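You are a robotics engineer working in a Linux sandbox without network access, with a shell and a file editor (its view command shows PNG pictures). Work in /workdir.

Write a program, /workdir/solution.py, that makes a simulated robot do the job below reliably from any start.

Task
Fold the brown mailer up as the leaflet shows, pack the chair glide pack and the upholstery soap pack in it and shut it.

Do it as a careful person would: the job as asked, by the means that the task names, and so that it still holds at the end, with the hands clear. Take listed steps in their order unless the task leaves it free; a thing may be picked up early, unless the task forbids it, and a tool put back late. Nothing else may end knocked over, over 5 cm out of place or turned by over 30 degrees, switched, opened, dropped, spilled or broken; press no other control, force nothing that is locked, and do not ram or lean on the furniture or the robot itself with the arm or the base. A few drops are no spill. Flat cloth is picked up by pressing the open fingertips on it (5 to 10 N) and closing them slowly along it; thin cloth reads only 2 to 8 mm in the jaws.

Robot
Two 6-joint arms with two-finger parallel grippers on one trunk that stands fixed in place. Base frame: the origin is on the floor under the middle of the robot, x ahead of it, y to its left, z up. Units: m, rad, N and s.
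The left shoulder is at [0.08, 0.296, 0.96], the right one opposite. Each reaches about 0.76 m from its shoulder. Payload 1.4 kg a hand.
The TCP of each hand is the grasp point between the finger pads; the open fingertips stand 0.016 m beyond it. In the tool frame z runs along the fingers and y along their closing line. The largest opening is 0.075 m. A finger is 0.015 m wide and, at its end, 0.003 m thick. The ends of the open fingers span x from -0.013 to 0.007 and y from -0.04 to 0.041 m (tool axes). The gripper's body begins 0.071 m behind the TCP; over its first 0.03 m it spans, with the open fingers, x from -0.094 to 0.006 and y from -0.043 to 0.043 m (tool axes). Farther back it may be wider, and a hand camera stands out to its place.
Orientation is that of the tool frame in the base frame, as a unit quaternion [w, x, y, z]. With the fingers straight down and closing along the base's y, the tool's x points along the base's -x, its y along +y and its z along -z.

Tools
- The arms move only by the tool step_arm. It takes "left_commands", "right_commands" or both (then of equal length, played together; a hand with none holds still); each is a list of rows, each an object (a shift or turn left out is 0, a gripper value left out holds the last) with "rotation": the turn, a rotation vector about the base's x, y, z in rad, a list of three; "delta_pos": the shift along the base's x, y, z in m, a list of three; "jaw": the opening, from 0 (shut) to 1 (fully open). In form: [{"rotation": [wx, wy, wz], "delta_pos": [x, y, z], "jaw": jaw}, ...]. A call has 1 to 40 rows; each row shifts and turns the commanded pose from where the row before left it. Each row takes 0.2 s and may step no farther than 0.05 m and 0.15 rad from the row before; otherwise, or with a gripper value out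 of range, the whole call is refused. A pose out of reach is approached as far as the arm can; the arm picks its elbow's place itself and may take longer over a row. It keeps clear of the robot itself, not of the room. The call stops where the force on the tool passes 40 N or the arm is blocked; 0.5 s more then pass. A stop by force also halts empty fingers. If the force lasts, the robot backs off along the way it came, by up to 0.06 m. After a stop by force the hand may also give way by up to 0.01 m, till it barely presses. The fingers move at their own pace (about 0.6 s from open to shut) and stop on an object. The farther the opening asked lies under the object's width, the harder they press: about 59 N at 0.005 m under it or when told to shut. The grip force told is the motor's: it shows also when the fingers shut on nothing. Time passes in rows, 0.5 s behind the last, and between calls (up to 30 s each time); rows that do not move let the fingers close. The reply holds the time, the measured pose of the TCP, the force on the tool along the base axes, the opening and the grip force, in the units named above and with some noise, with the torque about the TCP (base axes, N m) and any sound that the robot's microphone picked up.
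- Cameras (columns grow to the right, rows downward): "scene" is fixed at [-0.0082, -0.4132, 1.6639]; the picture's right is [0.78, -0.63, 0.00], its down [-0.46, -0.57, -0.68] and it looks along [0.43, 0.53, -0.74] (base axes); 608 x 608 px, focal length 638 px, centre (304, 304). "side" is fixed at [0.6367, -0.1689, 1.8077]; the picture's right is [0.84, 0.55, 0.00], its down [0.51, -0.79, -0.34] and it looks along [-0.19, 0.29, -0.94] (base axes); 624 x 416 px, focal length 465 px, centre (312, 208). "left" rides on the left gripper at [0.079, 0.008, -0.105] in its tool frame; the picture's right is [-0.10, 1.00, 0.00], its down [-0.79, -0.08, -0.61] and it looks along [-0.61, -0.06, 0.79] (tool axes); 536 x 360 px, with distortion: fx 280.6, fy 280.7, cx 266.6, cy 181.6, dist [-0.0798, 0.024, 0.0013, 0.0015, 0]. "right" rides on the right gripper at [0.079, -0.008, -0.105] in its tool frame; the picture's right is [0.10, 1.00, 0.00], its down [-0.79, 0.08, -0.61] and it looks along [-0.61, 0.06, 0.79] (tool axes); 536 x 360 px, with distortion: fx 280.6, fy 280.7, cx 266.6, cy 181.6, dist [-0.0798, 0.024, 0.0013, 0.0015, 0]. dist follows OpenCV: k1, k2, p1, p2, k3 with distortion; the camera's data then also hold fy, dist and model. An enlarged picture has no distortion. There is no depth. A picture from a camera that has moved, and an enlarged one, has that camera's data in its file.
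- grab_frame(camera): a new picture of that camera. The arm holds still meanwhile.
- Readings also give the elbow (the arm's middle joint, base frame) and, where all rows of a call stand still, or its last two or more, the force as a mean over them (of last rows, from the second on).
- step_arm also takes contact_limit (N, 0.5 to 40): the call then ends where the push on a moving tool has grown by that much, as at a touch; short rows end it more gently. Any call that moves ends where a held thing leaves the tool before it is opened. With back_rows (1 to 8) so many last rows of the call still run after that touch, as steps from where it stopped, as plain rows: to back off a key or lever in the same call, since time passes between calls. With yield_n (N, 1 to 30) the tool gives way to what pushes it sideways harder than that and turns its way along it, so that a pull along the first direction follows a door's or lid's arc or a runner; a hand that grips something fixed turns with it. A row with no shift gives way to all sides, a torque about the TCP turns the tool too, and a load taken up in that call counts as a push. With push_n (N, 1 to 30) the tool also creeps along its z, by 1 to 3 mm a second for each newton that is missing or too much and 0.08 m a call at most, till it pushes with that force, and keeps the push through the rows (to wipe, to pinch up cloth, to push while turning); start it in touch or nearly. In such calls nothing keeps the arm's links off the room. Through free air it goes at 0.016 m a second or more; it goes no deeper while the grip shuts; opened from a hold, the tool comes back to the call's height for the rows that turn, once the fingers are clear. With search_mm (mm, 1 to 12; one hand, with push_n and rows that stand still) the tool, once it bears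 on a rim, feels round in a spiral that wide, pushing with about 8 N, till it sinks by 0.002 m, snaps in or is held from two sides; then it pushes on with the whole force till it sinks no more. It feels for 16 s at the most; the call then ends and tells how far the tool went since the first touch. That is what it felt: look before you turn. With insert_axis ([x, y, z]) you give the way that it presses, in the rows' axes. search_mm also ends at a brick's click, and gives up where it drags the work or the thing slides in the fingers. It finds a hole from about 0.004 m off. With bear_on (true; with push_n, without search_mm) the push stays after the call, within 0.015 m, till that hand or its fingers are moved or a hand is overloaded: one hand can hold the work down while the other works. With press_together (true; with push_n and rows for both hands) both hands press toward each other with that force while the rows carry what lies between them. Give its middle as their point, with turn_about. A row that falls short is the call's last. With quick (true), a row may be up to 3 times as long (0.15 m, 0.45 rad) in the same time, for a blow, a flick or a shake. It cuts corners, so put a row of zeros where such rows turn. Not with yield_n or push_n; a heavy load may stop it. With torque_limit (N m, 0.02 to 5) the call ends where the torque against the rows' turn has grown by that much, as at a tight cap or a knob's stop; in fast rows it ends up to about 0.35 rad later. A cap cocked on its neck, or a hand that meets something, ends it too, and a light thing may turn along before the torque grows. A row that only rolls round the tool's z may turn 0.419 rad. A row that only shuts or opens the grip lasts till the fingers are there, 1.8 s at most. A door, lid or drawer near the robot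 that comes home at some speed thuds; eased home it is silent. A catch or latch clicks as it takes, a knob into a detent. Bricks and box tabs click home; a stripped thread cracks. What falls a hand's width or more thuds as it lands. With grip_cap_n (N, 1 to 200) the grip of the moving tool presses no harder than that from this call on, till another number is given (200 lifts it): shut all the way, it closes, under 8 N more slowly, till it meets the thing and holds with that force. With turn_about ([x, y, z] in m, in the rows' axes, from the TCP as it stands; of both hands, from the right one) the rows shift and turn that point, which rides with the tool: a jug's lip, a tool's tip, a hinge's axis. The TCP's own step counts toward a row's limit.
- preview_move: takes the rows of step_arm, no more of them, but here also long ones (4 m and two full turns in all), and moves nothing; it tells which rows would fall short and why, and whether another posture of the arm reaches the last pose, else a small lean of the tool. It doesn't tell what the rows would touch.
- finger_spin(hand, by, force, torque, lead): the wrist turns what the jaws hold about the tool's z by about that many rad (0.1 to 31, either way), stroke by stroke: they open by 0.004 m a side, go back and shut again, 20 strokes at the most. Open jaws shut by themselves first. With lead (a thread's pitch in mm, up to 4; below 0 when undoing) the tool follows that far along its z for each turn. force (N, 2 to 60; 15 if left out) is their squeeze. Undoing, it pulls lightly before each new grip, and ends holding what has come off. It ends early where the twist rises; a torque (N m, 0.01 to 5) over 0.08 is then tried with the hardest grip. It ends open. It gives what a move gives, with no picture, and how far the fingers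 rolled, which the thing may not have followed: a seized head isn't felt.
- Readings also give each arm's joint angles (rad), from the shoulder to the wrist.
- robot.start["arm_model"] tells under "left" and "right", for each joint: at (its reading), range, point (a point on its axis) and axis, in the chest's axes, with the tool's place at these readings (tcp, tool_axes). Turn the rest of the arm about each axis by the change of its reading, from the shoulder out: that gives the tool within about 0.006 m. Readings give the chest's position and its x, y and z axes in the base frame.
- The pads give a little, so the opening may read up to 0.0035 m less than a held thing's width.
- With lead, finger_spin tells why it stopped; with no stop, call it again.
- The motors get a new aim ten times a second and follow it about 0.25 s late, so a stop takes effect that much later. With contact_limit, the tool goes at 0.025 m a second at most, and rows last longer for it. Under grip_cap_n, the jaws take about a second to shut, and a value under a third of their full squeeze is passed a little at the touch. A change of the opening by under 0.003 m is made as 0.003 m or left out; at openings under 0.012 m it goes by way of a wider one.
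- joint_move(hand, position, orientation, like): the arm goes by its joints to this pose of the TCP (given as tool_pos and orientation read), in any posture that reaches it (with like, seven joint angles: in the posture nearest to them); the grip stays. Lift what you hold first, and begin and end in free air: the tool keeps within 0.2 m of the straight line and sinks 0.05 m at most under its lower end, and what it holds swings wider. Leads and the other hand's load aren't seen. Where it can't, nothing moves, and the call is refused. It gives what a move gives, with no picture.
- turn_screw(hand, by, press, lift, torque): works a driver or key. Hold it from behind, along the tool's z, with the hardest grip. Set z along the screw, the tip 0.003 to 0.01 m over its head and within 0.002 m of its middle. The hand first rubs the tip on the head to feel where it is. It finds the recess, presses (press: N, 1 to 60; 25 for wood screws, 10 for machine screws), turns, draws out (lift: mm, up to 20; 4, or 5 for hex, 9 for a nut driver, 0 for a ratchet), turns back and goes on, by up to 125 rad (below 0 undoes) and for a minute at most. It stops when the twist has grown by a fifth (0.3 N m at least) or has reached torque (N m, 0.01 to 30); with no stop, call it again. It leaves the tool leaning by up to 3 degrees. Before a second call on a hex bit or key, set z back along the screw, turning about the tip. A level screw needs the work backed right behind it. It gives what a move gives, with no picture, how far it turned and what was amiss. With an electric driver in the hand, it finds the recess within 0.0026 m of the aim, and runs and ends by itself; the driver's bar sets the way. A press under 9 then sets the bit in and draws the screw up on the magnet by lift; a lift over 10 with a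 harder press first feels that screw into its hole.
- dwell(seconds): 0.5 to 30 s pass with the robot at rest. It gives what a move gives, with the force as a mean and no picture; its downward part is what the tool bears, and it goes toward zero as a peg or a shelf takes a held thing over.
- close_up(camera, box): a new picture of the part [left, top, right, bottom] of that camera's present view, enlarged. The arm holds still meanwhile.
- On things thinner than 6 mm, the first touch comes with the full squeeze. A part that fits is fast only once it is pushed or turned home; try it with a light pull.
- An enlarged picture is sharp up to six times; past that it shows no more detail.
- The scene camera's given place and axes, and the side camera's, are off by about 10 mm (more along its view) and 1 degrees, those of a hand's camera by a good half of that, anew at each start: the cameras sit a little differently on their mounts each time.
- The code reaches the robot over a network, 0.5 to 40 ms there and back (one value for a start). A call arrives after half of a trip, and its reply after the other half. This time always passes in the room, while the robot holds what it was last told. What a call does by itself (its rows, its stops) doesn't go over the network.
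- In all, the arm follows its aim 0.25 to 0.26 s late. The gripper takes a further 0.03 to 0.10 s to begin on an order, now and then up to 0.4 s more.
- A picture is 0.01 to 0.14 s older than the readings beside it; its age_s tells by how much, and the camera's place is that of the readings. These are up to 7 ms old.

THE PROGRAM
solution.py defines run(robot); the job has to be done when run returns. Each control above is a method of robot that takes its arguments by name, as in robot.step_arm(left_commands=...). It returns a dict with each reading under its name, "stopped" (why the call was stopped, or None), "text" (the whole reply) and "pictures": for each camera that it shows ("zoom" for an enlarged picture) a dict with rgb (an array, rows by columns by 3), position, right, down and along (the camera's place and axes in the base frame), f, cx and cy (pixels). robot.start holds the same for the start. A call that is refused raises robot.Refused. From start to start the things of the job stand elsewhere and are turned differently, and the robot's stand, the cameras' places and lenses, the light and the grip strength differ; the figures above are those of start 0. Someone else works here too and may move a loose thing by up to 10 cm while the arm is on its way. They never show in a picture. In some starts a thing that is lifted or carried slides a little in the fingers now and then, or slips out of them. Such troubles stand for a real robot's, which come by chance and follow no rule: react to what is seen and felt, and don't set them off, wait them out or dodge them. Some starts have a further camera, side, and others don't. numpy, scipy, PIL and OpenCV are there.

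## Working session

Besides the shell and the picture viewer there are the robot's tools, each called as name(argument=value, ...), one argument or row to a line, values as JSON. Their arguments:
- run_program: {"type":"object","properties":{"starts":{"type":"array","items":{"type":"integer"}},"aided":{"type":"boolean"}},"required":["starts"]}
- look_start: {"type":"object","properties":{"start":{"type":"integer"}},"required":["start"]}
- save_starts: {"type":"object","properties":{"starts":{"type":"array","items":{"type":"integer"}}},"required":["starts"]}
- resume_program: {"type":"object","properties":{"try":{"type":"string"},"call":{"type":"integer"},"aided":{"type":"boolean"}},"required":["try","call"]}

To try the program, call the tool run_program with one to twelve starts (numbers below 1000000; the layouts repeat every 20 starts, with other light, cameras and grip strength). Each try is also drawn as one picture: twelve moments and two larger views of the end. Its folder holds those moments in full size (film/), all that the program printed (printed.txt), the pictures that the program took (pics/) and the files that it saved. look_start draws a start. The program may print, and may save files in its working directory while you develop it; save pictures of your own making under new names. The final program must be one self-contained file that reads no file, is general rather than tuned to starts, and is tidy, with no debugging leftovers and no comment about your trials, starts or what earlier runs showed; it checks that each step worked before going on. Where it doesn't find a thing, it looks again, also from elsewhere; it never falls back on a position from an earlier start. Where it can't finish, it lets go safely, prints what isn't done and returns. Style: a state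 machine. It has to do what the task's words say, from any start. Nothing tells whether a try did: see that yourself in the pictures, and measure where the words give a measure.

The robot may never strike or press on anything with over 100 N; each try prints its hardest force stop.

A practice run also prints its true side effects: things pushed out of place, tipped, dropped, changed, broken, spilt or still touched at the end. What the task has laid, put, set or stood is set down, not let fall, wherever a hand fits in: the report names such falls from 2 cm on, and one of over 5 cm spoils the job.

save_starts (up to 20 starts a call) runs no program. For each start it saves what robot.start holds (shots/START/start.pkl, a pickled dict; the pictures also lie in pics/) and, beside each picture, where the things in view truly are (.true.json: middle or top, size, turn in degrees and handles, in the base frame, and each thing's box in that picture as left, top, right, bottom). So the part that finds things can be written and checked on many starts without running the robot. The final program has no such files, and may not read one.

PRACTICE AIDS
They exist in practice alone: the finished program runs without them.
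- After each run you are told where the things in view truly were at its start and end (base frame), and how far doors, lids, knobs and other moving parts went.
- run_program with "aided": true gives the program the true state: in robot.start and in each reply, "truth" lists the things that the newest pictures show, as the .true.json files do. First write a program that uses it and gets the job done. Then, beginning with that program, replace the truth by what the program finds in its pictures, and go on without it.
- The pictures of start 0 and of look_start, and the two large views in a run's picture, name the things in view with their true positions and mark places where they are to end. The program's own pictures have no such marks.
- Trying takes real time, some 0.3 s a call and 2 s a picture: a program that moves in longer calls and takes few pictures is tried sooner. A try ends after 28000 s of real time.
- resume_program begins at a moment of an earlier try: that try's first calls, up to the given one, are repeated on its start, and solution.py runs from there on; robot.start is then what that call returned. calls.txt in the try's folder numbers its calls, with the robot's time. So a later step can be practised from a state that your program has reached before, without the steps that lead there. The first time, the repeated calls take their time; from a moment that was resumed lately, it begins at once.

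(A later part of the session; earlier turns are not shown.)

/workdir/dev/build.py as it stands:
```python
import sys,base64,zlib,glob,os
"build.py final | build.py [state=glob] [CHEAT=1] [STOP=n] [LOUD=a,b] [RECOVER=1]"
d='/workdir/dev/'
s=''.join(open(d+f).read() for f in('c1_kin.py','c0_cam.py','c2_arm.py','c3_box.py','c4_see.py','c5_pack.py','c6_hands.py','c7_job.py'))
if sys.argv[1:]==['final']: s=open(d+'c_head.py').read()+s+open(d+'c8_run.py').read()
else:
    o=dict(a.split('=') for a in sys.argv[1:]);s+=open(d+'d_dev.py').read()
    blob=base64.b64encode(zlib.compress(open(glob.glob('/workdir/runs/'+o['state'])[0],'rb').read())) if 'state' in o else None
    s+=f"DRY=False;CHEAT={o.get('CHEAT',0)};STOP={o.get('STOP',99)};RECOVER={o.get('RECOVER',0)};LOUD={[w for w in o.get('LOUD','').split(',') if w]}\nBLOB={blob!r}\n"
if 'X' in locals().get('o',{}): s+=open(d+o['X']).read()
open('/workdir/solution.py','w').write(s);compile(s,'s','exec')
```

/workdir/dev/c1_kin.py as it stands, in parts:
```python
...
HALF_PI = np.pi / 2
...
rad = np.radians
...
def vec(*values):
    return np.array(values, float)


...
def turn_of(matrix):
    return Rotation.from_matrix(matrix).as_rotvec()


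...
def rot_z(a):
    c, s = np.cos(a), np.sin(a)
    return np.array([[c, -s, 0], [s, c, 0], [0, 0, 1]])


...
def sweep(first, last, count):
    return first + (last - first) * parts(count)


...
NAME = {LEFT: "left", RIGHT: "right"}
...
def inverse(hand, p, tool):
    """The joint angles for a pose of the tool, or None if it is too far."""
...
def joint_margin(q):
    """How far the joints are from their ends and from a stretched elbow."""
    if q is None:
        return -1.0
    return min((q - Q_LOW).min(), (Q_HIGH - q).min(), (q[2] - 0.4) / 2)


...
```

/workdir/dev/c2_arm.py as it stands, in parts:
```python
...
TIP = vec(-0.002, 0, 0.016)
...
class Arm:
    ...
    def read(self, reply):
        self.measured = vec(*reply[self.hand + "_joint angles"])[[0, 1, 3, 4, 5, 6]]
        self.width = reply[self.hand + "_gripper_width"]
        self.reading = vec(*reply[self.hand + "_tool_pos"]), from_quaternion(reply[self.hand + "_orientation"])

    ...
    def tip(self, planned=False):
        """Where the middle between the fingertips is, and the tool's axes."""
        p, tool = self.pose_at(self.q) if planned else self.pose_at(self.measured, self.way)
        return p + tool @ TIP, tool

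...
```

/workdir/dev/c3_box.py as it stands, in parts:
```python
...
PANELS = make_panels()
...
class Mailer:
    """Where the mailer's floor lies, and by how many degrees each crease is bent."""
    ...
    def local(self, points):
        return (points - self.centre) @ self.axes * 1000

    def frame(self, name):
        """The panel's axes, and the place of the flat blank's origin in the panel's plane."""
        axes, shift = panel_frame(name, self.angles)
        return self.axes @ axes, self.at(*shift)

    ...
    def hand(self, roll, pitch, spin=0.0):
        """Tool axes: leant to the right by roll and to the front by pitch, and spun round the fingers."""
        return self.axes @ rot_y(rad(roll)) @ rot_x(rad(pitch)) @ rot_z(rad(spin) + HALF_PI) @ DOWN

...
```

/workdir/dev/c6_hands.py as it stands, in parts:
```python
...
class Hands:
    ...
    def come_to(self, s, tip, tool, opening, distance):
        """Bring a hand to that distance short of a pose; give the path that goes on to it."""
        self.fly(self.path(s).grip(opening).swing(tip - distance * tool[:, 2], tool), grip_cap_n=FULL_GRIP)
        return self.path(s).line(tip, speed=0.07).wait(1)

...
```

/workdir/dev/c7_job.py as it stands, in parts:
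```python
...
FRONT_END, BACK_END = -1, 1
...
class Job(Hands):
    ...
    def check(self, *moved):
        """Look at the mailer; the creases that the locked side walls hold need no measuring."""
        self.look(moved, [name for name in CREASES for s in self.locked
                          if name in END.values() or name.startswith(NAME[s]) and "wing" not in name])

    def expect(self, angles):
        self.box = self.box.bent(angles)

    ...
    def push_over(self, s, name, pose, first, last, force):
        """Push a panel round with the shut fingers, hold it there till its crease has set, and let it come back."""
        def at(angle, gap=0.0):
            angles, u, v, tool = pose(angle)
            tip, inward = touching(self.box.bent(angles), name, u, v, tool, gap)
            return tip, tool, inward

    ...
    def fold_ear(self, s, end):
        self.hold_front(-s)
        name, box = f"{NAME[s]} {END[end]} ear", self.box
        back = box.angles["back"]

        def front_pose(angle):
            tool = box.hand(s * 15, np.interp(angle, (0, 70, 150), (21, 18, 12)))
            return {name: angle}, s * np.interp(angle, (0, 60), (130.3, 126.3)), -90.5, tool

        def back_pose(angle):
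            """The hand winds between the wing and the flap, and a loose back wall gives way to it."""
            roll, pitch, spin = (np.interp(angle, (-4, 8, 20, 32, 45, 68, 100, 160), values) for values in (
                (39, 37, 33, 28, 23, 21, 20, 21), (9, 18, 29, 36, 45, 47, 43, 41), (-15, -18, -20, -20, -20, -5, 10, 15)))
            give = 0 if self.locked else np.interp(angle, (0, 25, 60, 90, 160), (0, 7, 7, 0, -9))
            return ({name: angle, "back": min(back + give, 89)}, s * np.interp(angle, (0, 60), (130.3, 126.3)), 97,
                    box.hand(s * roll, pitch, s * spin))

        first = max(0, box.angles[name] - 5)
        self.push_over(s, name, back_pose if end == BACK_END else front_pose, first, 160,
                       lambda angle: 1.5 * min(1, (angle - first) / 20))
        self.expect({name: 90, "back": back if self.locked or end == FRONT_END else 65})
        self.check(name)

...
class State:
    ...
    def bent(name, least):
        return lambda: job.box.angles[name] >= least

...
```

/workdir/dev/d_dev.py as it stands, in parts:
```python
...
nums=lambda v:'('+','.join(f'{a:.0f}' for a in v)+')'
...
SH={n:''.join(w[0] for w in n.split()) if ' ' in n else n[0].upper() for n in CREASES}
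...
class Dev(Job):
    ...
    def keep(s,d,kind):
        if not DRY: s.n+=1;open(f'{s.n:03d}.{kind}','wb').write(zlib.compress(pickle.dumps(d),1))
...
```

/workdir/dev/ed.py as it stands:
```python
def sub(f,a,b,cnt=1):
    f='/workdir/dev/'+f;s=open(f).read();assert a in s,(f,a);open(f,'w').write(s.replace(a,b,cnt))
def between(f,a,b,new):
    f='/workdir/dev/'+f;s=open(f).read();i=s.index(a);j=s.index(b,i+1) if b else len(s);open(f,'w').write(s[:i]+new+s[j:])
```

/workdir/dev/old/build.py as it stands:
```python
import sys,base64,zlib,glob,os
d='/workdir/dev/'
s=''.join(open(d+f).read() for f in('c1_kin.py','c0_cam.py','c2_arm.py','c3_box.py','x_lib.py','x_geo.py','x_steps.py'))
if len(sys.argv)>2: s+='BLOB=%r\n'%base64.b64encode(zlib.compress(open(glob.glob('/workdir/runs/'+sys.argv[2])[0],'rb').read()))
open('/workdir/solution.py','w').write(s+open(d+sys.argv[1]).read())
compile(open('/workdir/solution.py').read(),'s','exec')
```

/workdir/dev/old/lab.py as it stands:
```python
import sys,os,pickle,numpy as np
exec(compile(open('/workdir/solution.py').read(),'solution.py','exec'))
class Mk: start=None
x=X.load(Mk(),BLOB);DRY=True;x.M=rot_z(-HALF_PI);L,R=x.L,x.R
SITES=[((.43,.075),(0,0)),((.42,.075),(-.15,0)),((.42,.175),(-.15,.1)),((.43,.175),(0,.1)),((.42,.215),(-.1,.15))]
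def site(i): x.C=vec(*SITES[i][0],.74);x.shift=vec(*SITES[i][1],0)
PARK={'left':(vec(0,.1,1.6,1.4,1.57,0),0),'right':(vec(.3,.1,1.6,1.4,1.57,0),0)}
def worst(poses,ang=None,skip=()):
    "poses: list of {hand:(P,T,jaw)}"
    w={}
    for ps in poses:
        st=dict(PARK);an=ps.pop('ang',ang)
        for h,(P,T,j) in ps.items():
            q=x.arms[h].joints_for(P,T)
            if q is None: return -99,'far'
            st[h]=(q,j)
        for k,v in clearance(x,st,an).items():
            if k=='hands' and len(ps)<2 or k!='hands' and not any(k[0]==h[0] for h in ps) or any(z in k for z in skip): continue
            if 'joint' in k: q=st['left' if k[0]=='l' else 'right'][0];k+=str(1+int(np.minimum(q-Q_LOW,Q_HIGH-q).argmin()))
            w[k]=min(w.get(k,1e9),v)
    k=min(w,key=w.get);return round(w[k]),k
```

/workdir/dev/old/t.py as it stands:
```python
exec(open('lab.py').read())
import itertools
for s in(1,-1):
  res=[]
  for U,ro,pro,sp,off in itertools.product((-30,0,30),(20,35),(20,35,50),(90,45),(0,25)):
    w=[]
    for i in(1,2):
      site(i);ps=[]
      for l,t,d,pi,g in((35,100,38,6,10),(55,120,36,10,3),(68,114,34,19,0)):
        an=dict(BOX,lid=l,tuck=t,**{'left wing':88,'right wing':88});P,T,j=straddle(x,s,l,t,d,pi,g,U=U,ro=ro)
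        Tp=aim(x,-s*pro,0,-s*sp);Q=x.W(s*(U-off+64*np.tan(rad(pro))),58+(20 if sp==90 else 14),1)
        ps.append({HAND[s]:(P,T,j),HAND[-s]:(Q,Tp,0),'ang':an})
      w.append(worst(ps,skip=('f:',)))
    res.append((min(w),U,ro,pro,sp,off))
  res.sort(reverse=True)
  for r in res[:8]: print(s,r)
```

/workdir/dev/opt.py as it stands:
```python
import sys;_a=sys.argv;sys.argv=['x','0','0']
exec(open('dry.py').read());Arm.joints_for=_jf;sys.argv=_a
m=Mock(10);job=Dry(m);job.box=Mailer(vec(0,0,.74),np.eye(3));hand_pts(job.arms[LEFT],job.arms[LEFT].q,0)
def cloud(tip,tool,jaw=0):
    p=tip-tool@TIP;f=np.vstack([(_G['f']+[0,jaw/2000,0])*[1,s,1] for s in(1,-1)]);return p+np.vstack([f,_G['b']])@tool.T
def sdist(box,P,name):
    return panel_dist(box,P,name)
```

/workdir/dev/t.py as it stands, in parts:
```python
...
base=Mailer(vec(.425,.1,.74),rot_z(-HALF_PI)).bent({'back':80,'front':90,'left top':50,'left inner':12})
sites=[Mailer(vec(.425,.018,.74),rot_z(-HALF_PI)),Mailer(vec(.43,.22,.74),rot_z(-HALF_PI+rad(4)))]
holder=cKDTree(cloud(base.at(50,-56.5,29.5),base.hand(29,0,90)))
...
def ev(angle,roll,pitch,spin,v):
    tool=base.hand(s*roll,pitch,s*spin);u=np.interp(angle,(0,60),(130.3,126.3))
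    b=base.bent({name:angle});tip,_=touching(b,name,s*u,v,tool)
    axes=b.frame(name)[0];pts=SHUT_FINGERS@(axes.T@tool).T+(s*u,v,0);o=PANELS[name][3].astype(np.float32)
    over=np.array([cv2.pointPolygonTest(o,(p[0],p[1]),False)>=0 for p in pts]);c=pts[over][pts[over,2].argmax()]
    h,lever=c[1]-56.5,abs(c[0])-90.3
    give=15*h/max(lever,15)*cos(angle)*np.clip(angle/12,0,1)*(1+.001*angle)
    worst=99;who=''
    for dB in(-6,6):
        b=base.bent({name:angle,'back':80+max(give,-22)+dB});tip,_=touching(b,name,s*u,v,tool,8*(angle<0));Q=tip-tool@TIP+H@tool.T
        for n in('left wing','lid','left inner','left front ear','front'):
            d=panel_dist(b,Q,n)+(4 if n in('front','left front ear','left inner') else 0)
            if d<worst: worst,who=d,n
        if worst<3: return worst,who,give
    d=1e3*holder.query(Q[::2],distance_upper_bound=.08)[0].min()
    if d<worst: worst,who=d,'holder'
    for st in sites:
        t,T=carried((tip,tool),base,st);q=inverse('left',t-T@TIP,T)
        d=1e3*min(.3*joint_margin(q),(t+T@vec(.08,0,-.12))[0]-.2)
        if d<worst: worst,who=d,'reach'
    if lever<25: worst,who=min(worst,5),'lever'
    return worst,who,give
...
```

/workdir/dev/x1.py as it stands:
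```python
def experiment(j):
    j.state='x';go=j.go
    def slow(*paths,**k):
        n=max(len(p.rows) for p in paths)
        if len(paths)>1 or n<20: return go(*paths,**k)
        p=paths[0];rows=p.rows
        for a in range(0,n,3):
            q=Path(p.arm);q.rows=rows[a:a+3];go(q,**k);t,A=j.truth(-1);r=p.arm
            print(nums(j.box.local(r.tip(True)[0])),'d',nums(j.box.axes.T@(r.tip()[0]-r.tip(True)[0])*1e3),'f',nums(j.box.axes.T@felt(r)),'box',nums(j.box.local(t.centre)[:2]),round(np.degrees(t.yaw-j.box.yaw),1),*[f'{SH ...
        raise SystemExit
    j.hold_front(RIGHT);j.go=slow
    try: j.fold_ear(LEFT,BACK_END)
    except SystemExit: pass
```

```bash
cd /workdir/dev; cat > t3.py <<'E'
src=open('t.py').read();import sys;sys.argv=['x','-1'];exec(src.replace("(4 if n in('front','left front ear','left inner') else 0)","(8 if n in('left inner',) else 4 if n in('front','left front ear') else 0)").replace("if worst<3","if worst<-3"))
KN=(-4,10,25,45,70,160)
def sched(x,a): return [np.interp(a,KN,r) for r in x]
AA=(-4,0,5,10,15,20,25,30,37,45,52,60,70,90,120,160)
def cost(x,show=False):
    o=[ev(a,*sched(x,a),90.5) for a in AA]
    if show:
        for a,w in zip(AA,o): print(a,np.round(sched(x,a)),round(w[0]),w[1],round(w[2]))
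    return sum(np.exp(-min(w[0],28)/6) for w in o)+.0004*np.abs(np.diff(x,axis=1)).sum()
x=np.array([(46,40,30,18,12,12),(4,10,28,42,46,36),(0,-5,-25,-30,-10,10)],float);c=cost(x)
for st in(6,3):
  for _ in range(3):
    for i in range(3):
        for k in range(6):
            for d in(st,-st):
                y=x.copy();y[i,k]+=d*(1.5 if i==2 else 1);cy=cost(y)
                if cy<c: x,c=y,cy;break
print(x,c);cost(x,True)
E
OMP_NUM_THREADS=1 python3 t3.py
```

```text
[[ 46.   40.   36.   18.   15.   15. ]
 [  1.    4.   28.   42.   49.   36. ]
 [ 13.5   4.  -16.  -39.  -19.   -8. ]] 0.802477805324875
-4 [46.  1. 14.] 24 left wing 0
0 [44.  2. 11.] 21 left inner 0
5 [42.  3.  7.] 17 left inner 6
10 [40.  4.  4.] 18 left wing 12
15 [39. 12. -3.] 15 left wing 15
20 [37. 20. -9.] 14 left wing 14
25 [ 36.  28. -16.] 16 left inner 14
30 [ 32.  32. -22.] 16 left wing 14
37 [ 25.  36. -30.] 16 left wing 13
45 [ 18.  42. -39.] 20 left inner 11
52 [ 17.  44. -33.] 21 left inner 9
60 [ 16.  46. -27.] 24 left inner 7
70 [ 15.  49. -19.] 26 left wing 4
90 [ 15.  46. -17.] 24 left front ear 0
120 [ 15.  42. -13.] 32 left front ear -6
160 [15. 36. -8.] 17 lid -18
```

```bash
cd /workdir/dev; cat > e.py <<'E'
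from ed import *
between('c7_job.py','''        def back_pose(angle):''','''        self.push_over(s, name, back_pose''','''        def back_pose(angle):
            """The hand winds between the wing and the flap, and a loose back wall gives way to it."""
            roll, pitch, spin, loaded = (np.interp(angle, (-4, 10, 25, 45, 70, 160), values) for values in (
                (46, 40, 35, 18, 15, 15), (1, 4, 28, 42, 49, 36), (13, 4, -16, -38, -19, -8), (95, 95, 94, 91, 84, 63)))
            wall = back if self.locked else np.interp(angle - box.angles[name], (0, 13), (back, loaded))
            return ({name: angle, "back": wall}, s * np.interp(angle, (0, 60), (130.3, 126.3)), 90.5,
                    box.hand(s * roll, pitch, s * spin))

        first = max(0, box.angles[name] - 5)
''')
sub('c7_job.py','''        self.expect({name: 90, "back": back if self.locked or end == FRONT_END else 65})
        self.check(name)''','''        self.expect({name: 90, "back": back if self.locked or end == FRONT_END else 65})
        self.check(name, *[NAME[s] + " wing"] * (end == BACK_END))''')
E
cat ed.py; python3 e.py; grep -n "def back_pose" -A14 c7_job.py; python3 build.py state='066*/123.state' X=x1.py
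```

```text
def sub(f,a,b,cnt=1):
    f='/workdir/dev/'+f;s=open(f).read();assert a in s,(f,a);open(f,'w').write(s.replace(a,b,cnt))
def between(f,a,b,new):
    f='/workdir/dev/'+f;s=open(f).read();i=s.index(a);j=s.index(b,i+1) if b else len(s);open(f,'w').write(s[:i]+new+s[j:])
305:        def back_pose(angle):
306-            """The hand winds between the wing and the flap, and a loose back wall gives way to it."""
307-            roll, pitch, spin, loaded = (np.interp(angle, (-4, 10, 25, 45, 70, 160), values) for values in (
308-                (46, 40, 35, 18, 15, 15), (1, 4, 28, 42, 49, 36), (13, 4, -16, -38, -19, -8), (95, 95, 94, 91, 84, 63)))
309-            wall = back if self.locked else np.interp(angle - box.angles[name], (0, 13), (back, loaded))
310-            return ({name: angle, "back": wall}, s * np.interp(angle, (0, 60), (130.3, 126.3)), 90.5,
311-                    box.hand(s * roll, pitch, s * spin))
312-
313-        first = max(0, box.angles[name] - 5)
314-        self.push_over(s, name, back_pose if end == BACK_END else front_pose, first, 160,
315-                       lambda angle: 1.5 * min(1, (angle - first) / 20))
316-        self.expect({name: 90, "back": back if self.locked or end == FRONT_END else 65})
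317-        self.check(name, *[NAME[s] + " wing"] * (end == BACK_END))
318-
319-    def fold_flap(self, s):
```

resume_program(
  try="066_start10",
  call=123,
  aided=true,
)

```text
start 10: the program crashed; ended at 402 s after 7 calls; force stops 0; side effects: mailer front is still touched; picture: runs/072_start10/film.png
truly, at the start (base frame, m): brown mailer middle [0.357, 0.26, 0.741], turned -91.0 degrees; chair glide pack middle [0.608, -0.143, 0.749], turned 125.0 degrees; brown mailer inside top [0.361, 0.26, 0.743], turned -91.0 degrees; upholstery soap pack middle [0.599, -0.032, 0.749], turned 128.0 degrees; brown mailer left outer wall middle [0.358, 0.385, 0.741], turned to -0.0 degrees (shut 90.0, open 0.0); brown mailer left front ear middle [0.271, 0.376, 0.741], turned to -0.0 degrees (shut 90.0, open 0.0); brown mailer left wall top middle [0.358, 0.42, 0.741], turned to 0.0 degrees (shut 90.0, open 0.0); brown mailer front wall middle [0.269, 0.261, 0.741], turned to 0.0 degrees (shut 90.0, open 0.0); brown mailer left back ear middle [0.444, 0.374, 0.741], turned to 0.0 degrees (shut 90.0, open 0.0); brown mailer back wall middle [0.445, 0.259, 0.741], turned to -0.0 degrees (shut 90.0, open 0.0); brown mailer left inner wall middle [0.359, 0.454, 0.741], turned to 0.0 degrees (shut 90.0, open 0.0); brown mailer left lid wing middle [0.532, 0.363, 0.741], turned to 0.0 degrees (shut 90.0, open 0.0); brown mailer right outer wall middle [0.355, 0.135, 0.741], turned to -0.0 degrees (shut 90.0, open 0.0); brown mailer lid middle [0.531, 0.258, 0.741], turned to -0.0 degrees (shut 90.0, open 0.0); brown mailer right front ear middle [0.269, 0.146, 0.741], turned to -0.0 degrees (shut 90.0, open 0.0); brown mailer right back ear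 middle [0.442, 0.144, 0.741], turned to 0.0 degrees (shut 90.0, open 0.0)
truly, at the end (base frame, m): brown mailer middle [0.438, 0.222, 0.741], turned -87.0 degrees; chair glide pack middle [0.608, -0.143, 0.749], turned 125.0 degrees; brown mailer inside top [0.442, 0.222, 0.743], turned -87.0 degrees; upholstery soap pack middle [0.599, -0.032, 0.749], turned 128.0 degrees; brown mailer right front ear middle [0.386, 0.105, 0.772], turned to 1.2 degrees (shut 90.0, open 0.0); brown mailer front wall middle [0.381, 0.22, 0.773], turned to 88.4 degrees (shut 90.0, open 0.0); brown mailer right outer wall middle [0.444, 0.097, 0.742], turned to 0.4 degrees (shut 90.0, open 0.0); brown mailer left inner wall middle [0.43, 0.397, 0.775], turned to 9.6 degrees (shut 90.0, open 0.0); brown mailer right wall top middle [0.445, 0.063, 0.742], turned to 6.3 degrees (shut 90.0, open 0.0); brown mailer right back ear middle [0.506, 0.11, 0.771], turned to -1.3 degrees (shut 90.0, open 0.0); brown mailer right inner wall middle [0.446, 0.043, 0.769], turned to 50.7 degrees (shut 90.0, open 0.0); brown mailer back wall middle [0.501, 0.225, 0.773], turned to 78.6 degrees (shut 90.0, open 0.0); brown mailer left front ear middle [0.376, 0.335, 0.772], turned to 1.2 degrees (shut 90.0, open 0.0); brown mailer left lid wing middle [0.513, 0.331, 0.858], turned to 0.2 degrees (shut 90.0, open 0.0); brown mailer left wall top middle [0.431, 0.381, 0.745], turned to 52.0 degrees (shut 90.0, open 0.0); brown mailer right lid wing middle [0.522, 0.121, 0.858], turned to 0.1 degrees (shut 90.0, open 0.0)
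truly, parts that move: brown mailer left outer wall turns from 90 (shut) to 0 (open) degrees: -0 at the start, -0 to 0.1 on the way, 0.1 at the end; brown mailer left front ear turns from 90 (shut) to 0 (open) degrees: -0 at the start, -0 to 1.3 on the way, 1.2 at the end; brown mailer left wall top turns from 90 (shut) to 0 (open) degrees: 0 at the start, 0 to 52.5 on the way, 52 at the end; brown mailer front wall turns from 90 (shut) to 0 (open) degrees: 0 at the start, 0 to 89.5 on the way, 88.4 at the end; brown mailer left back ear turns from 90 (shut) to 0 (open) degrees: 0 at the start, -1.3 to 0 on the way, -1.3 at the end; brown mailer back wall turns from 90 (shut) to 0 (open) degrees: -0 at the start, -0 to 79.5 on the way, 78.6 at the end; brown mailer left inner wall turns from 90 (shut) to 0 (open) degrees: 0 at the start, 0 to 9.6 on the way, 9.6 at the end; brown mailer left lid wing turns from 90 (shut) to 0 (open) degrees: 0 at the start, 0 to 0.2 on the way, 0.2 at the end
  pinch 2.3 (-12,9,15)
  look30 364/416 moved(-5,12)y-1.3 rt=47 ri=6 | err(1,-2)y-0.7 rt:6 ri:51 lt:52 li:10
Traceback (most recent call last):
  File "solution.py", line 1911, in run
    if 'experiment' in globals(): return experiment(job)
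                                         ~~~~~~~~~~^^^^^
  File "solution.py", line 1929, in experiment
    try: j.fold_ear(LEFT,BACK_END)
         ~~~~~~~~~~^^^^^^^^^^^^^^^
  File "solution.py", line 1478, in fold_ear
    self.push_over(s, name, back_pose if end == BACK_END else front_pose, first, 160,
    ~~~~~~~~~~~~~~^^^^^^^^^^^^^^^^^^^^^^^^^^^^^^^^^^^^^^^^^^^^^^^^^^^^^^^^^^^^^^^^^^^
  File "solution.py", line 1448, in push_over
    path = self.come_to(s, tip, tool, 0, 0.055)
  File "solution.py", line 1031, in come_to
    self.fly(self.path(s).grip(opening).swing(tip - distance * tool[:, 2], tool), grip_cap_n=FULL_GRIP)
             ~~~~~~~~~~~~~~~~~~~~~~~~~~~~~~~~^^^^^^^^^^^^^^^^^^^^^^^^^^^^^^^^^^^
  File "solution.py", line 429, in swing
    raise Unfinished(f"a place is out of the {self.arm.hand} hand's reach: {tip} {q}")
<run_path>.Unfinished: a place is out of the left hand's reach: [0.516 0.392 0.809] None
```

```bash
cd /workdir/dev; cat c1_kin.py | sed -n 60,150p; cat > t4.py <<'E'
from lib import *
for hand,s,ys in(('left',-1,(.018,.12,.222)),('right',1,(.093,.2,.224))):
 for y in ys:
  for x in(.425,.44):
    b=Mailer(vec(x,y,.74),rot_z(-HALF_PI+rad(3*(y>.21 and s<0))));o=[]
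    for roll,pitch,spin in((46,1,13),(42,4,5),(42,7,0),(39,9,-15),(40,12,0)):
        T=b.hand(s*roll,pitch,s*spin);r=[]
        for off in(0,.03,.055):
            t=b.at(s*131,84,38)-off*T[:,2];q=inverse(hand,t-T@TIP,T);r.append('-' if q is None else '%.0f/%.1f'%(300*joint_margin(q),q[2]))
        o.append(' '.join(r))
    print(hand,y,x,' | '.join(o))
E
python3 t4.py
```

```text
    x = unit(camera - z * (camera @ z))
    return np.column_stack([x, np.cross(z, x), z])


def parts(count):
    return np.arange(1, count + 1) / count


def sweep(first, last, count):
    return first + (last - first) * parts(count)


def from_quaternion(q):
    return Rotation.from_quat([q[1], q[2], q[3], q[0]]).as_matrix()


def wrap(angle):
    return (angle + np.pi) % (2 * np.pi) - np.pi


# -------------------------------------------------------------- kinematics

LEFT, RIGHT = -1, 1
NAME = {LEFT: "left", RIGHT: "right"}
SIDE = {"left": 1, "right": -1}
Q_LOW = vec(-2.583, -1.536, 0.035, -1.536, 0.035, -2.059)
Q_HIGH = vec(3.019, 2.059, 3.054, 1.536, 3.107, 2.059)
Q_MIDDLE = vec(0, 0.8, HALF_PI, 0.6, HALF_PI, 0)
WRIST_TO_TCP = vec(0.044, 0, 0.1663)
UPPER_ARM, FOREARM, WRIST_DROP = 0.264, vec(0.245, 0, 0.06), 0.074


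def arm_root(hand):
    return vec(0.06, 0.3 * SIDE[hand], 0.96)


def chain(hand, q):
    """A point on each joint's axis, the axes, and the pose of the tool."""
    s = SIDE[hand]
    r1 = rot_z(-s * q[0])
    p1 = arm_root(hand)
    p2 = p1 + 0.02 * r1[:, 0]
    p3 = p2 + UPPER_ARM * (r1 @ rot_y(q[1]))[:, 2]
    p4 = p3 + r1 @ rot_y(q[1] + q[2] - HALF_PI) @ FOREARM
    r4 = r1 @ rot_y(q[1] + q[2] + q[3] - np.pi)
    wrist = p4 - WRIST_DROP * r4[:, 2]
    r5 = r4 @ rot_x(s * (q[4] - HALF_PI))
    tool = r5 @ rot_z(s * q[5]) @ DOWN
    points = np.array([p1, p2, p3, p4, wrist, wrist])
    axes = np.array([-s * EZ, r1[:, 1], r1[:, 1], r1[:, 1], s * r4[:, 0], s * r5[:, 2]])
    return points, axes, wrist + tool @ WRIST_TO_TCP, tool


def inverse(hand, p, tool):
    """The joint angles for a pose of the tool, or None if it is too far."""
    s = SIDE[hand]
    w = p - tool @ WRIST_TO_TCP - arm_root(hand)
    azimuth = np.arctan2(w[1], w[0])
    m = rot_z(-azimuth) @ tool @ DOWN
    pitch = np.arctan2(m[0, 2], m[2, 2])
    r = np.hypot(w[0], w[1]) - 0.02 + WRIST_DROP * np.sin(pitch)
    z = w[2] + WRIST_DROP * np.cos(pitch)
    lower = np.linalg.norm(FOREARM)
    bend = (r * r + z * z - UPPER_ARM ** 2 - lower ** 2) / (2 * UPPER_ARM * lower)
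    if abs(bend) > 1:
        return None
    bend = np.arccos(bend)
    q2 = np.arctan2(r, z) - np.arctan2(lower * np.sin(bend), UPPER_ARM + lower * np.cos(bend))
    q3 = bend + np.arctan2(FOREARM[2], FOREARM[0])
    q5 = HALF_PI + s * np.arcsin(np.clip(-m[1, 2], -1, 1))
    return vec(-s * azimuth, q2, q3, pitch - q2 - q3 + np.pi, q5, s * np.arctan2(m[1, 0], m[1, 1]))


def joint_margin(q):
    """How far the joints are from their ends and from a stretched elbow."""
    if q is None:
        return -1.0
    return min((q - Q_LOW).min(), (Q_HIGH - q).min(), (q[2] - 0.4) / 2)


def gravity_torques(hand, q):
    points, axes, _, tool = chain(hand, q)
    centres = np.vstack([(points[1:4] + points[2:5]) / 2, points[4], points[4] + 0.07 * tool[:, 2]])
    weights = 9.81 * vec(1.47, 0.98, 0.47, 0.4, 0.7)
    torques = np.zeros(6)
    for j in range(1, 6):
        lever = weights[j - 1:] @ (centres[j - 1:] - points[j])
        torques[j] = lever[0] * axes[j, 1] - lever[1] * axes[j, 0]
    return torques


left 0.018 0.425 115/1.2 109/1.1 103/1.1 | 131/1.3 129/1.3 125/1.2 | 147/1.4 147/1.4 145/1.4 | 158/1.5 159/1.5 158/1.5 | 171/1.5 173/1.6 174/1.6
left 0.018 0.44 93/1.0 88/1.0 80/0.9 | 112/1.1 110/1.1 106/1.1 | 130/1.3 130/1.3 128/1.3 | 142/1.3 143/1.4 142/1.3 | 156/1.4 159/1.5 159/1.5
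left 0.12 0.425 84/1.0 70/0.9 40/0.8 | 107/1.1 99/1.1 89/1.0 | 125/1.2 119/1.2 112/1.1 | 138/1.3 134/1.3 129/1.3 | 153/1.4 151/1.4 147/1.4
left 0.12 0.44 57/0.8 38/0.7 -2/0.5 | 86/1.0 76/0.9 64/0.8 | 106/1.1 100/1.1 92/1.0 | 121/1.2 117/1.2 111/1.1 | 138/1.3 135/1.3 132/1.3
left 0.222 0.425 10/0.6 - - | 67/0.8 37/0.7 -7/0.5 | 88/1.0 74/0.9 45/0.8 | 104/1.1 95/1.0 85/1.0 | 123/1.2 116/1.2 108/1.1
left 0.222 0.44 - - - | 35/0.6 -9/0.4 - | 64/0.8 47/0.7 15/0.6 | 85/1.0 74/0.9 62/0.8 | 106/1.1 98/1.1 89/1.0
right 0.093 0.425 111/1.1 114/1.2 113/1.2 | 124/1.2 128/1.3 129/1.3 | 140/1.3 146/1.4 149/1.4 | 150/1.4 156/1.4 160/1.5 | 161/1.5 169/1.5 174/1.6
right 0.093 0.44 90/1.0 92/1.0 92/1.0 | 104/1.1 109/1.1 110/1.1 | 123/1.2 129/1.3 132/1.3 | 134/1.3 140/1.3 144/1.4 | 146/1.4 154/1.4 159/1.5
right 0.2 0.425 68/0.9 80/0.9 87/1.0 | 79/0.9 92/1.0 99/1.1 | 100/1.1 113/1.2 122/1.2 | 111/1.1 124/1.2 132/1.3 | 122/1.2 136/1.3 145/1.4
right 0.2 0.44 35/0.6 52/0.7 60/0.8 | 51/0.7 68/0.9 77/0.9 | 79/0.9 94/1.0 103/1.1 | 91/1.0 105/1.1 115/1.2 | 104/1.1 120/1.2 130/1.3
right 0.224 0.425 47/0.7 64/0.8 74/0.9 | 60/0.8 77/0.9 87/1.0 | 85/1.0 101/1.1 111/1.1 | 96/1.0 111/1.1 121/1.2 | 108/1.1 124/1.2 135/1.3
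right 0.224 0.44 -8/0.3 30/0.6 44/0.7 | 24/0.6 49/0.7 62/0.8 | 60/0.8 79/0.9 91/1.0 | 74/0.9 92/1.0 103/1.1 | 88/1.0 106/1.1 118/1.2
```

```bash
cd /workdir/dev; sed -i 's/vec(.43,.22,.74)/vec(.438,.222,.74)/; s/t,T=carried((tip,tool),base,st)/t,T=carried((tip-.04*tool[:,2]*(angle<0),tool),base,st)/' t.py; sed -i 's/x=np.array(\[(46,40,30,18,12,12),(4,10,28,42,46,36),(0,-5,-25,-30,-10,10)\]/x=np.array([(44,40,35,18,15,15),(8,8,28,42,49,36),(0,0,-16,-38,-19,-8)]/' t3.py; OMP_NUM_THREADS=1 python3 t3.py
```

```text
[[ 44.   43.   35.   18.   15.   15. ]
 [  5.   -1.   31.   42.   49.   36. ]
 [ 13.5   0.  -11.5 -38.  -19.   -8. ]] 0.8096282522492716
-4 [44.  5. 14.] 20 left wing 0
0 [44.  3. 10.] 19 left inner 0
5 [43.  1.  5.] 17 left inner 6
10 [43. -1.  0.] 15 left inner 12
15 [40. 10. -4.] 17 left wing 15
20 [38. 20. -8.] 15 left wing 14
25 [ 35.  31. -12.] 17 left wing 14
30 [ 31.  34. -18.] 16 left wing 13
37 [ 25.  38. -27.] 17 left inner 13
45 [ 18.  42. -38.] 20 left inner 11
52 [ 17.  44. -33.] 21 left inner 9
60 [ 16.  46. -27.] 24 left inner 7
70 [ 15.  49. -19.] 26 left wing 4
90 [ 15.  46. -17.] 24 left front ear 0
120 [ 15.  42. -13.] 32 left front ear -6
160 [15. 36. -8.] 17 lid -18
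```

```bash
cd /workdir/dev; cat > e.py <<'E'
from ed import *
sub('c7_job.py','(46, 40, 35, 18, 15, 15), (1, 4, 28, 42, 49, 36), (13, 4, -16, -38, -19, -8)','(43, 41, 35, 18, 15, 15), (7, 4, 30, 42, 49, 36), (10, 0, -13, -38, -19, -8)')
sub('c7_job.py','path = self.come_to(s, tip, tool, 0, 0.055)\n        for angle in sweep(first, last','path = self.come_to(s, tip, tool, 0, 0.04)\n        for angle in sweep(first, last')
E
python3 e.py; python3 build.py state='066*/123.state' X=x1.py
```

```text
(no output)
```

resume_program(
  try="066_start10",
  call=123,
  aided=true,
)

```text
start 10: the program ran to its end; ended at 423 s after 22 calls; force stops 0; side effects: mailer front is still touched; mailer left dust is still touched; mailer left back ear is still touched; picture: runs/073_start10/film.png
truly, at the start (base frame, m): brown mailer middle [0.357, 0.26, 0.741], turned -91.0 degrees; chair glide pack middle [0.608, -0.143, 0.749], turned 125.0 degrees; brown mailer inside top [0.361, 0.26, 0.743], turned -91.0 degrees; upholstery soap pack middle [0.599, -0.032, 0.749], turned 128.0 degrees; brown mailer left outer wall middle [0.358, 0.385, 0.741], turned to -0.0 degrees (shut 90.0, open 0.0); brown mailer left front ear middle [0.271, 0.376, 0.741], turned to -0.0 degrees (shut 90.0, open 0.0); brown mailer left wall top middle [0.358, 0.42, 0.741], turned to 0.0 degrees (shut 90.0, open 0.0); brown mailer front wall middle [0.269, 0.261, 0.741], turned to 0.0 degrees (shut 90.0, open 0.0); brown mailer left back ear middle [0.444, 0.374, 0.741], turned to 0.0 degrees (shut 90.0, open 0.0); brown mailer back wall middle [0.445, 0.259, 0.741], turned to -0.0 degrees (shut 90.0, open 0.0); brown mailer left inner wall middle [0.359, 0.454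, 0.741], turned to 0.0 degrees (shut 90.0, open 0.0); brown mailer left lid wing middle [0.532, 0.363, 0.741], turned to 0.0 degrees (shut 90.0, open 0.0); brown mailer right outer wall middle [0.355, 0.135, 0.741], turned to -0.0 degrees (shut 90.0, open 0.0); brown mailer lid middle [0.531, 0.258, 0.741], turned to -0.0 degrees (shut 90.0, open 0.0); brown mailer right front ear middle [0.269, 0.146, 0.741], turned to -0.0 degrees (shut 90.0, open 0.0); brown mailer right back ear middle [0.442, 0.144, 0.741], turned to 0.0 degrees (shut 90.0, open 0.0)
truly, at the end (base frame, m): brown mailer middle [0.438, 0.199, 0.741], turned -92.0 degrees; chair glide pack middle [0.608, -0.143, 0.749], turned 125.0 degrees; brown mailer inside top [0.442, 0.199, 0.743], turned -92.0 degrees; upholstery soap pack middle [0.599, -0.032, 0.749], turned 128.0 degrees; brown mailer left back ear middle [0.499, 0.312, 0.772], turned to 4.8 degrees (shut 90.0, open 0.0); brown mailer right front ear middle [0.378, 0.087, 0.772], turned to 1.2 degrees (shut 90.0, open 0.0); brown mailer front wall middle [0.382, 0.202, 0.773], turned to 91.9 degrees (shut 90.0, open 0.0); brown mailer left lid wing middle [0.508, 0.302, 0.859], turned to -5.0 degrees (shut 90.0, open 0.0); brown mailer left inner wall middle [0.445, 0.374, 0.774], turned to 9.5 degrees (shut 90.0, open 0.0); brown mailer left outer wall middle [0.443, 0.324, 0.742], turned to 0.0 degrees (shut 90.0, open 0.0); brown mailer left wall top middle [0.445, 0.358, 0.744], turned to 51.9 degrees (shut 90.0, open 0.0); brown mailer right outer wall middle [0.433, 0.074, 0.743], turned to 1.9 degrees (shut 90.0, open 0.0); brown mailer left front ear middle [0.388, 0.316, 0.772], turned to 1.1 degrees (shut 90.0, open 0.0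); brown mailer right wall top middle [0.431, 0.04, 0.744], turned to 6.5 degrees (shut 90.0, open 0.0); brown mailer right back ear middle [0.492, 0.082, 0.772], turned to -1.2 degrees (shut 90.0, open 0.0); brown mailer back wall middle [0.496, 0.197, 0.773], turned to 86.7 degrees (shut 90.0, open 0.0)
truly, parts that move: brown mailer left outer wall turns from 90 (shut) to 0 (open) degrees: -0 at the start, -0.9 to 0.7 on the way, 0 at the end; brown mailer left front ear turns from 90 (shut) to 0 (open) degrees: -0 at the start, -0 to 1.3 on the way, 1.1 at the end; brown mailer left wall top turns from 90 (shut) to 0 (open) degrees: 0 at the start, 0 to 52.5 on the way, 51.9 at the end; brown mailer front wall turns from 90 (shut) to 0 (open) degrees: 0 at the start, 0 to 91.9 on the way, 91.9 at the end; brown mailer left back ear turns from 90 (shut) to 0 (open) degrees: 0 at the start, -1.3 to 15.9 on the way, 4.8 at the end; brown mailer back wall turns from 90 (shut) to 0 (open) degrees: -0 at the start, -0 to 100.8 on the way, 86.7 at the end; brown mailer left inner wall turns from 90 (shut) to 0 (open) degrees: 0 at the start, 0 to 9.6 on the way, 9.5 at the end; brown mailer left lid wing turns from 90 (shut) to 0 (open) degrees: 0 at the start, -5.1 to 0.2 on the way, -5 at the end
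  pinch 2.3 (-12,9,15)
  look30 354/414 moved(-5,11)y-1.1 rt=47 ri=7 | err(1,-3)y-0.5 rt:6 ri:51 lt:52 li:10
(-128,90,29) d (2,-5,-3) f (-1,1,0) box (-1,3) 0.5 B=78 L=1 lbe=-1 lw=0
(-130,71,33) d (4,-1,-3) f (-1,-1,1) box (-1,3) 0.5 B=78 L=1 lbe=8 lw=0
(-131,56,35) d (2,-1,1) f (-0,-0,-0) box (-2,2) 0.5 B=93 L=1 lbe=12 lw=0
(-131,52,35) d (3,-3,1) f (0,0,-1) box (-2,1) 1.5 B=98 L=1 lbe=16 lw=0
(-130,50,35) d (-1,2,2) f (1,-1,-1) box (-2,1) 1.5 B=99 L=1 lbe=15 lw=0
(-129,46,35) d (-5,5,3) f (2,-1,-2) box (-2,0) 1.5 B=99 L=1 lbe=15 lw=0
(-128,41,35) d (-10,7,4) f (3,-0,-2) box (-3,-1) 2.5 B=99 L=1 lbe=15 lw=0
(-124,37,36) d (-13,11,7) f (3,-1,-1) box (-3,-1) 2.5 B=99 L=1 lbe=15 lw=0
(-118,33,38) d (-16,14,10) f (4,-1,-1) box (-2,-1) 2.5 B=99 L=1 lbe=15 lw=0
(-100,27,41) d (-24,18,12) f (5,0,-3) box (1,-3) 1.5 B=101 L=1 lbe=15 lw=-0
(-83,31,44) d (-27,18,10) f (5,0,-2) box (14,-4) -0.5 B=100 L=1 lbe=16 lw=-0
(-69,41,44) d (-34,20,12) f (6,1,-3) box (19,0) -3.5 B=98 L=1 lbe=14 lw=-2
(-60,53,41) d (-42,23,13) f (7,1,-4) box (21,2) -4.5 B=90 L=1 lbe=6 lw=-5
(-58,58,39) d (-43,25,14) f (7,1,-4) box (22,2) -4.5 B=87 L=1 lbe=5 lw=-5
```

```bash
cd /workdir/dev; cat > e.py <<'E'
from ed import *
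sub('x1.py',"            print(nums(","            j.keep(dict(tip=r.tip(),plan=r.tip(True),box=t.bent({**j.box.angles,**A}).__dict__),'st')\n            print(nums(")
E
python3 e.py;  python3 build.py state='066*/123.state' X=x1.py
```

```text
(no output)
```

resume_program(
  try="066_start10",
  call=123,
  aided=true,
)

```text
start 10: the program ran to its end; ended at 423 s after 22 calls; force stops 0; side effects: mailer front is still touched; mailer left dust is still touched; mailer left back ear is still touched; picture: runs/074_start10/film.png
truly, at the start (base frame, m): brown mailer middle [0.357, 0.26, 0.741], turned -91.0 degrees; chair glide pack middle [0.608, -0.143, 0.749], turned 125.0 degrees; brown mailer inside top [0.361, 0.26, 0.743], turned -91.0 degrees; upholstery soap pack middle [0.599, -0.032, 0.749], turned 128.0 degrees; brown mailer left outer wall middle [0.358, 0.385, 0.741], turned to -0.0 degrees (shut 90.0, open 0.0); brown mailer left front ear middle [0.271, 0.376, 0.741], turned to -0.0 degrees (shut 90.0, open 0.0); brown mailer left wall top middle [0.358, 0.42, 0.741], turned to 0.0 degrees (shut 90.0, open 0.0); brown mailer front wall middle [0.269, 0.261, 0.741], turned to 0.0 degrees (shut 90.0, open 0.0); brown mailer left back ear middle [0.444, 0.374, 0.741], turned to 0.0 degrees (shut 90.0, open 0.0); brown mailer back wall middle [0.445, 0.259, 0.741], turned to -0.0 degrees (shut 90.0, open 0.0); brown mailer left inner wall middle [0.359, 0.454, 0.741], turned to 0.0 degrees (shut 90.0, open 0.0); brown mailer left lid wing middle [0.532, 0.363, 0.741], turned to 0.0 degrees (shut 90.0, open 0.0); brown mailer right outer wall middle [0.355, 0.135, 0.741], turned to -0.0 degrees (shut 90.0, open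 0.0); brown mailer lid middle [0.531, 0.258, 0.741], turned to -0.0 degrees (shut 90.0, open 0.0); brown mailer right front ear middle [0.269, 0.146, 0.741], turned to -0.0 degrees (shut 90.0, open 0.0); brown mailer right back ear middle [0.442, 0.144, 0.741], turned to 0.0 degrees (shut 90.0, open 0.0)
truly, at the end (base frame, m): brown mailer middle [0.443, 0.197, 0.741], turned -92.0 degrees; chair glide pack middle [0.608, -0.143, 0.749], turned 125.0 degrees; brown mailer inside top [0.447, 0.197, 0.743], turned -92.0 degrees; upholstery soap pack middle [0.599, -0.032, 0.749], turned 128.0 degrees; brown mailer left back ear middle [0.498, 0.31, 0.771], turned to 2.3 degrees (shut 90.0, open 0.0); brown mailer left lid wing middle [0.503, 0.292, 0.861], turned to -48.7 degrees (shut 90.0, open 0.0); brown mailer right front ear middle [0.384, 0.084, 0.772], turned to 1.2 degrees (shut 90.0, open 0.0); brown mailer front wall middle [0.387, 0.199, 0.773], turned to 90.4 degrees (shut 90.0, open 0.0); brown mailer left outer wall middle [0.448, 0.322, 0.742], turned to 0.0 degrees (shut 90.0, open 0.0); brown mailer left inner wall middle [0.449, 0.372, 0.774], turned to 9.5 degrees (shut 90.0, open 0.0); brown mailer left wall top middle [0.449, 0.355, 0.744], turned to 52.0 degrees (shut 90.0, open 0.0); brown mailer right outer wall middle [0.439, 0.072, 0.743], turned to 2.4 degrees (shut 90.0, open 0.0); brown mailer back wall middle [0.495, 0.195, 0.773], turned to 98.5 degrees (shut 90.0, open 0.0); brown mailer left front ear middle [0.392, 0.314, 0.772], turned to 1.1 degrees (shut 90.0, open 0.0); brown mailer lid middle [0.483, 0.195, 0.858], turned to -0.4 degrees (shut 90.0, open 0.0); brown mailer right wall top middle [0.438, 0.037, 0.745], turned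 to 6.8 degrees (shut 90.0, open 0.0)
truly, parts that move: brown mailer left outer wall turns from 90 (shut) to 0 (open) degrees: -0 at the start, -0.9 to 0.9 on the way, 0 at the end; brown mailer left front ear turns from 90 (shut) to 0 (open) degrees: -0 at the start, -0 to 1.3 on the way, 1.1 at the end; brown mailer left wall top turns from 90 (shut) to 0 (open) degrees: 0 at the start, 0 to 52.5 on the way, 52 at the end; brown mailer front wall turns from 90 (shut) to 0 (open) degrees: 0 at the start, 0 to 90.8 on the way, 90.4 at the end; brown mailer left back ear turns from 90 (shut) to 0 (open) degrees: 0 at the start, -1.3 to 13.8 on the way, 2.3 at the end; brown mailer back wall turns from 90 (shut) to 0 (open) degrees: -0 at the start, -0 to 100.3 on the way, 98.5 at the end; brown mailer left inner wall turns from 90 (shut) to 0 (open) degrees: 0 at the start, 0 to 9.6 on the way, 9.5 at the end; brown mailer left lid wing turns from 90 (shut) to 0 (open) degrees: 0 at the start, -48.7 to 0.2 on the way, -48.7 at the end
  pinch 2.3 (-12,9,15)
  look30 366/410 moved(-5,12)y-1.2 rt=46 ri=7 | err(0,-2)y-0.5 rt:6 ri:51 lt:52 li:10
(-129,90,29) d (1,-6,-0) f (-0,0,-0) box (-0,2) 0.5 B=79 L=1 lbe=-1 lw=0
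(-130,71,33) d (4,-1,-2) f (-0,-1,1) box (-0,2) 0.5 B=79 L=1 lbe=7 lw=0
(-131,56,35) d (3,-2,3) f (0,-0,-1) box (-2,1) 0.5 B=96 L=1 lbe=12 lw=0
(-131,52,35) d (3,-3,4) f (1,0,-1) box (-2,1) 1.5 B=99 L=1 lbe=14 lw=0
(-130,50,35) d (1,1,5) f (1,-1,-1) box (-2,1) 1.5 B=100 L=1 lbe=14 lw=0
(-129,46,35) d (-3,3,6) f (2,-0,-2) box (-2,-0) 1.5 B=100 L=1 lbe=14 lw=0
(-128,41,35) d (-9,7,7) f (3,0,-3) box (-2,-1) 1.5 B=100 L=1 lbe=14 lw=0
(-124,37,36) d (-11,10,9) f (3,-1,-1) box (-2,-1) 1.5 B=100 L=1 lbe=14 lw=0
(-118,33,38) d (-14,13,12) f (4,-1,-2) box (-2,-1) 1.5 B=100 L=1 lbe=13 lw=0
(-100,27,41) d (-27,16,12) f (6,2,-5) box (-1,-1) 1.5 B=100 L=1 lbe=12 lw=-1
(-83,31,44) d (-37,17,11) f (7,3,-5) box (7,1) 0.5 B=100 L=1 lbe=12 lw=-5
(-69,41,44) d (-34,19,13) f (7,2,-4) box (22,5) -3.5 B=100 L=1 lbe=13 lw=-6
(-60,53,41) d (-28,23,17) f (6,1,-4) box (24,6) -4.5 B=100 L=1 lbe=3 lw=-36
(-58,58,39) d (-20,22,17) f (4,0,-3) box (24,6) -4.5 B=98 L=-0 lbe=2 lw=-49
```

```bash
cd /workdir/dev; cat > t4.py <<'E'
exec(open('opt.py').read());import glob,zlib
def sd(box,P,name):
    A,t=box.frame(name);Q=(P-t)@A*1e3;a=PANELS[name][3]
    d=np.roll(a,-1,0)-a;w=Q[:,None,:2]-a;s=np.clip((w*d).sum(2)/(d*d).sum(1),0,1);e=np.linalg.norm(w-s[...,None]*d,axis=2).min(1)
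    cr=((a[:,1]>Q[:,None,1])!=((a+d)[:,1]>Q[:,None,1]))&(w[...,0]<d[:,0]*w[...,1]/(d[:,1]+1e-12));e[cr.sum(1)%2==1]=0
    D=np.hypot(e,np.maximum(np.abs(Q[:,2]-1.5)-1.5,0));k=D.argmin();return D[k],Q[k],k
for f in sorted(glob.glob('/workdir/runs/074*/*.st')):
    d=pickle.loads(zlib.decompress(open(f,'rb').read()));b=Mailer.__new__(Mailer);b.__dict__.update(d['box']);tip,T=d['tip'];P=cloud(tip,T)
    o=[]
    for n in('left back ear','left wing','left inner','lid'):
        D,Q,k=sd(b,P,n);o.append(f'{SH[n]} {D:.0f} {nums(Q)} tool{nums((P[k]-tip)@T*1e3)}')
    print(nums(b.local(tip)),nums(np.degrees(b.axes.T@turn_of(T@d['plan'][1].T))),' | '.join(o[:3]))
E
python3 t4.py; ls ../runs/074*/film; cd ..; python3 -c "
from PIL import Image
im=Image.open('runs/074_start10/film.png');print(im.size)"
```

```text
(-126,84,29) (-1,-0,0) lbe 4 (-139,106,-3) tool(9,-6,-24) | lw 17 (-153,181,-1) tool(-14,-43,-87) | li 20 (-224,70,6) tool(10,18,-66)
(-125,70,32) (0,-0,-0) lbe 0 (-138,99,1) tool(8,0,-18) | lw 15 (-151,184,4) tool(-19,-43,-87) | li 7 (-226,56,7) tool(10,20,-66)
(-125,54,38) (-0,-0,-1) lbe 0 (-125,97,0) tool(7,-3,-3) | lw 13 (-149,187,-0) tool(-1,-43,-87) | li 13 (-229,35,15) tool(10,19,-63)
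(-124,52,39) (-1,-0,-1) lbe 0 (-131,105,0) tool(8,-0,-13) | lw 8 (-144,190,3) tool(-1,-43,-87) | li 18 (-231,22,19) tool(10,21,-67)
(-126,54,40) (1,0,-1) lbe 0 (-132,106,0) tool(8,0,-16) | lw 8 (-144,190,3) tool(-10,-43,-87) | li 18 (-241,1,-2) tool(8,43,-87)
(-129,53,41) (1,1,-1) lbe 0 (-131,105,1) tool(8,0,-13) | lw 7 (-142,193,8) tool(-14,-43,-87) | li 14 (-237,-15,7) tool(8,43,-87)
(-133,54,42) (2,2,-0) lbe 0 (-132,106,0) tool(8,-0,-13) | lw 8 (-140,195,9) tool(-19,-43,-87) | li 17 (-235,-22,15) tool(-1,43,-87)
(-133,52,45) (2,2,2) lbe 0 (-131,107,2) tool(8,-0,-13) | lw 6 (-142,203,6) tool(-37,-43,-87) | li 20 (-229,-31,22) tool(8,43,-87)
(-129,50,50) (3,2,3) lbe 0 (-127,107,1) tool(8,-0,-8) | lw 7 (-140,167,8) tool(-30,-16,-53) | li 24 (-231,-32,25) tool(8,43,-87)
(-124,48,54) (4,2,5) lbe 0 (-122,107,1) tool(7,0,-3) | lw 0 (-135,175,3) tool(-39,-15,-51) | li 33 (-235,-34,34) tool(8,43,-87)
(-126,48,54) (3,3,7) lbe 0 (-124,108,1) tool(7,0,-3) | lw 0 (-135,189,2) tool(-48,-19,-61) | li 39 (-240,-33,38) tool(8,43,-87)
(-128,48,57) (4,3,7) lbe 1 (-127,110,-1) tool(7,3,-3) | lw 0 (-132,195,3) tool(-43,-21,-67) | li 45 (-246,-32,41) tool(8,43,-87)
(-117,60,58) (5,4,6) lbe 1 (-117,115,-1) tool(8,3,-10) | lw 0 (-135,194,2) tool(-57,-19,-61) | li 52 (-246,-16,50) tool(8,43,-87)
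(-107,65,56) (5,3,4) lbe 1 (-109,115,-1) tool(8,5,-13) | lw 0 (-135,201,3) tool(-68,-19,-63) | li 57 (-242,-9,56) tool(8,43,-87)
00_384s.png
01_384s.png
02_384s.png
03_407s.png
04_407s.png
05_407s.png
06_407s.png
07_407s.png
08_407s.png
09_423s.png
10_423s.png
11_423s.png
(1280, 1000)
```

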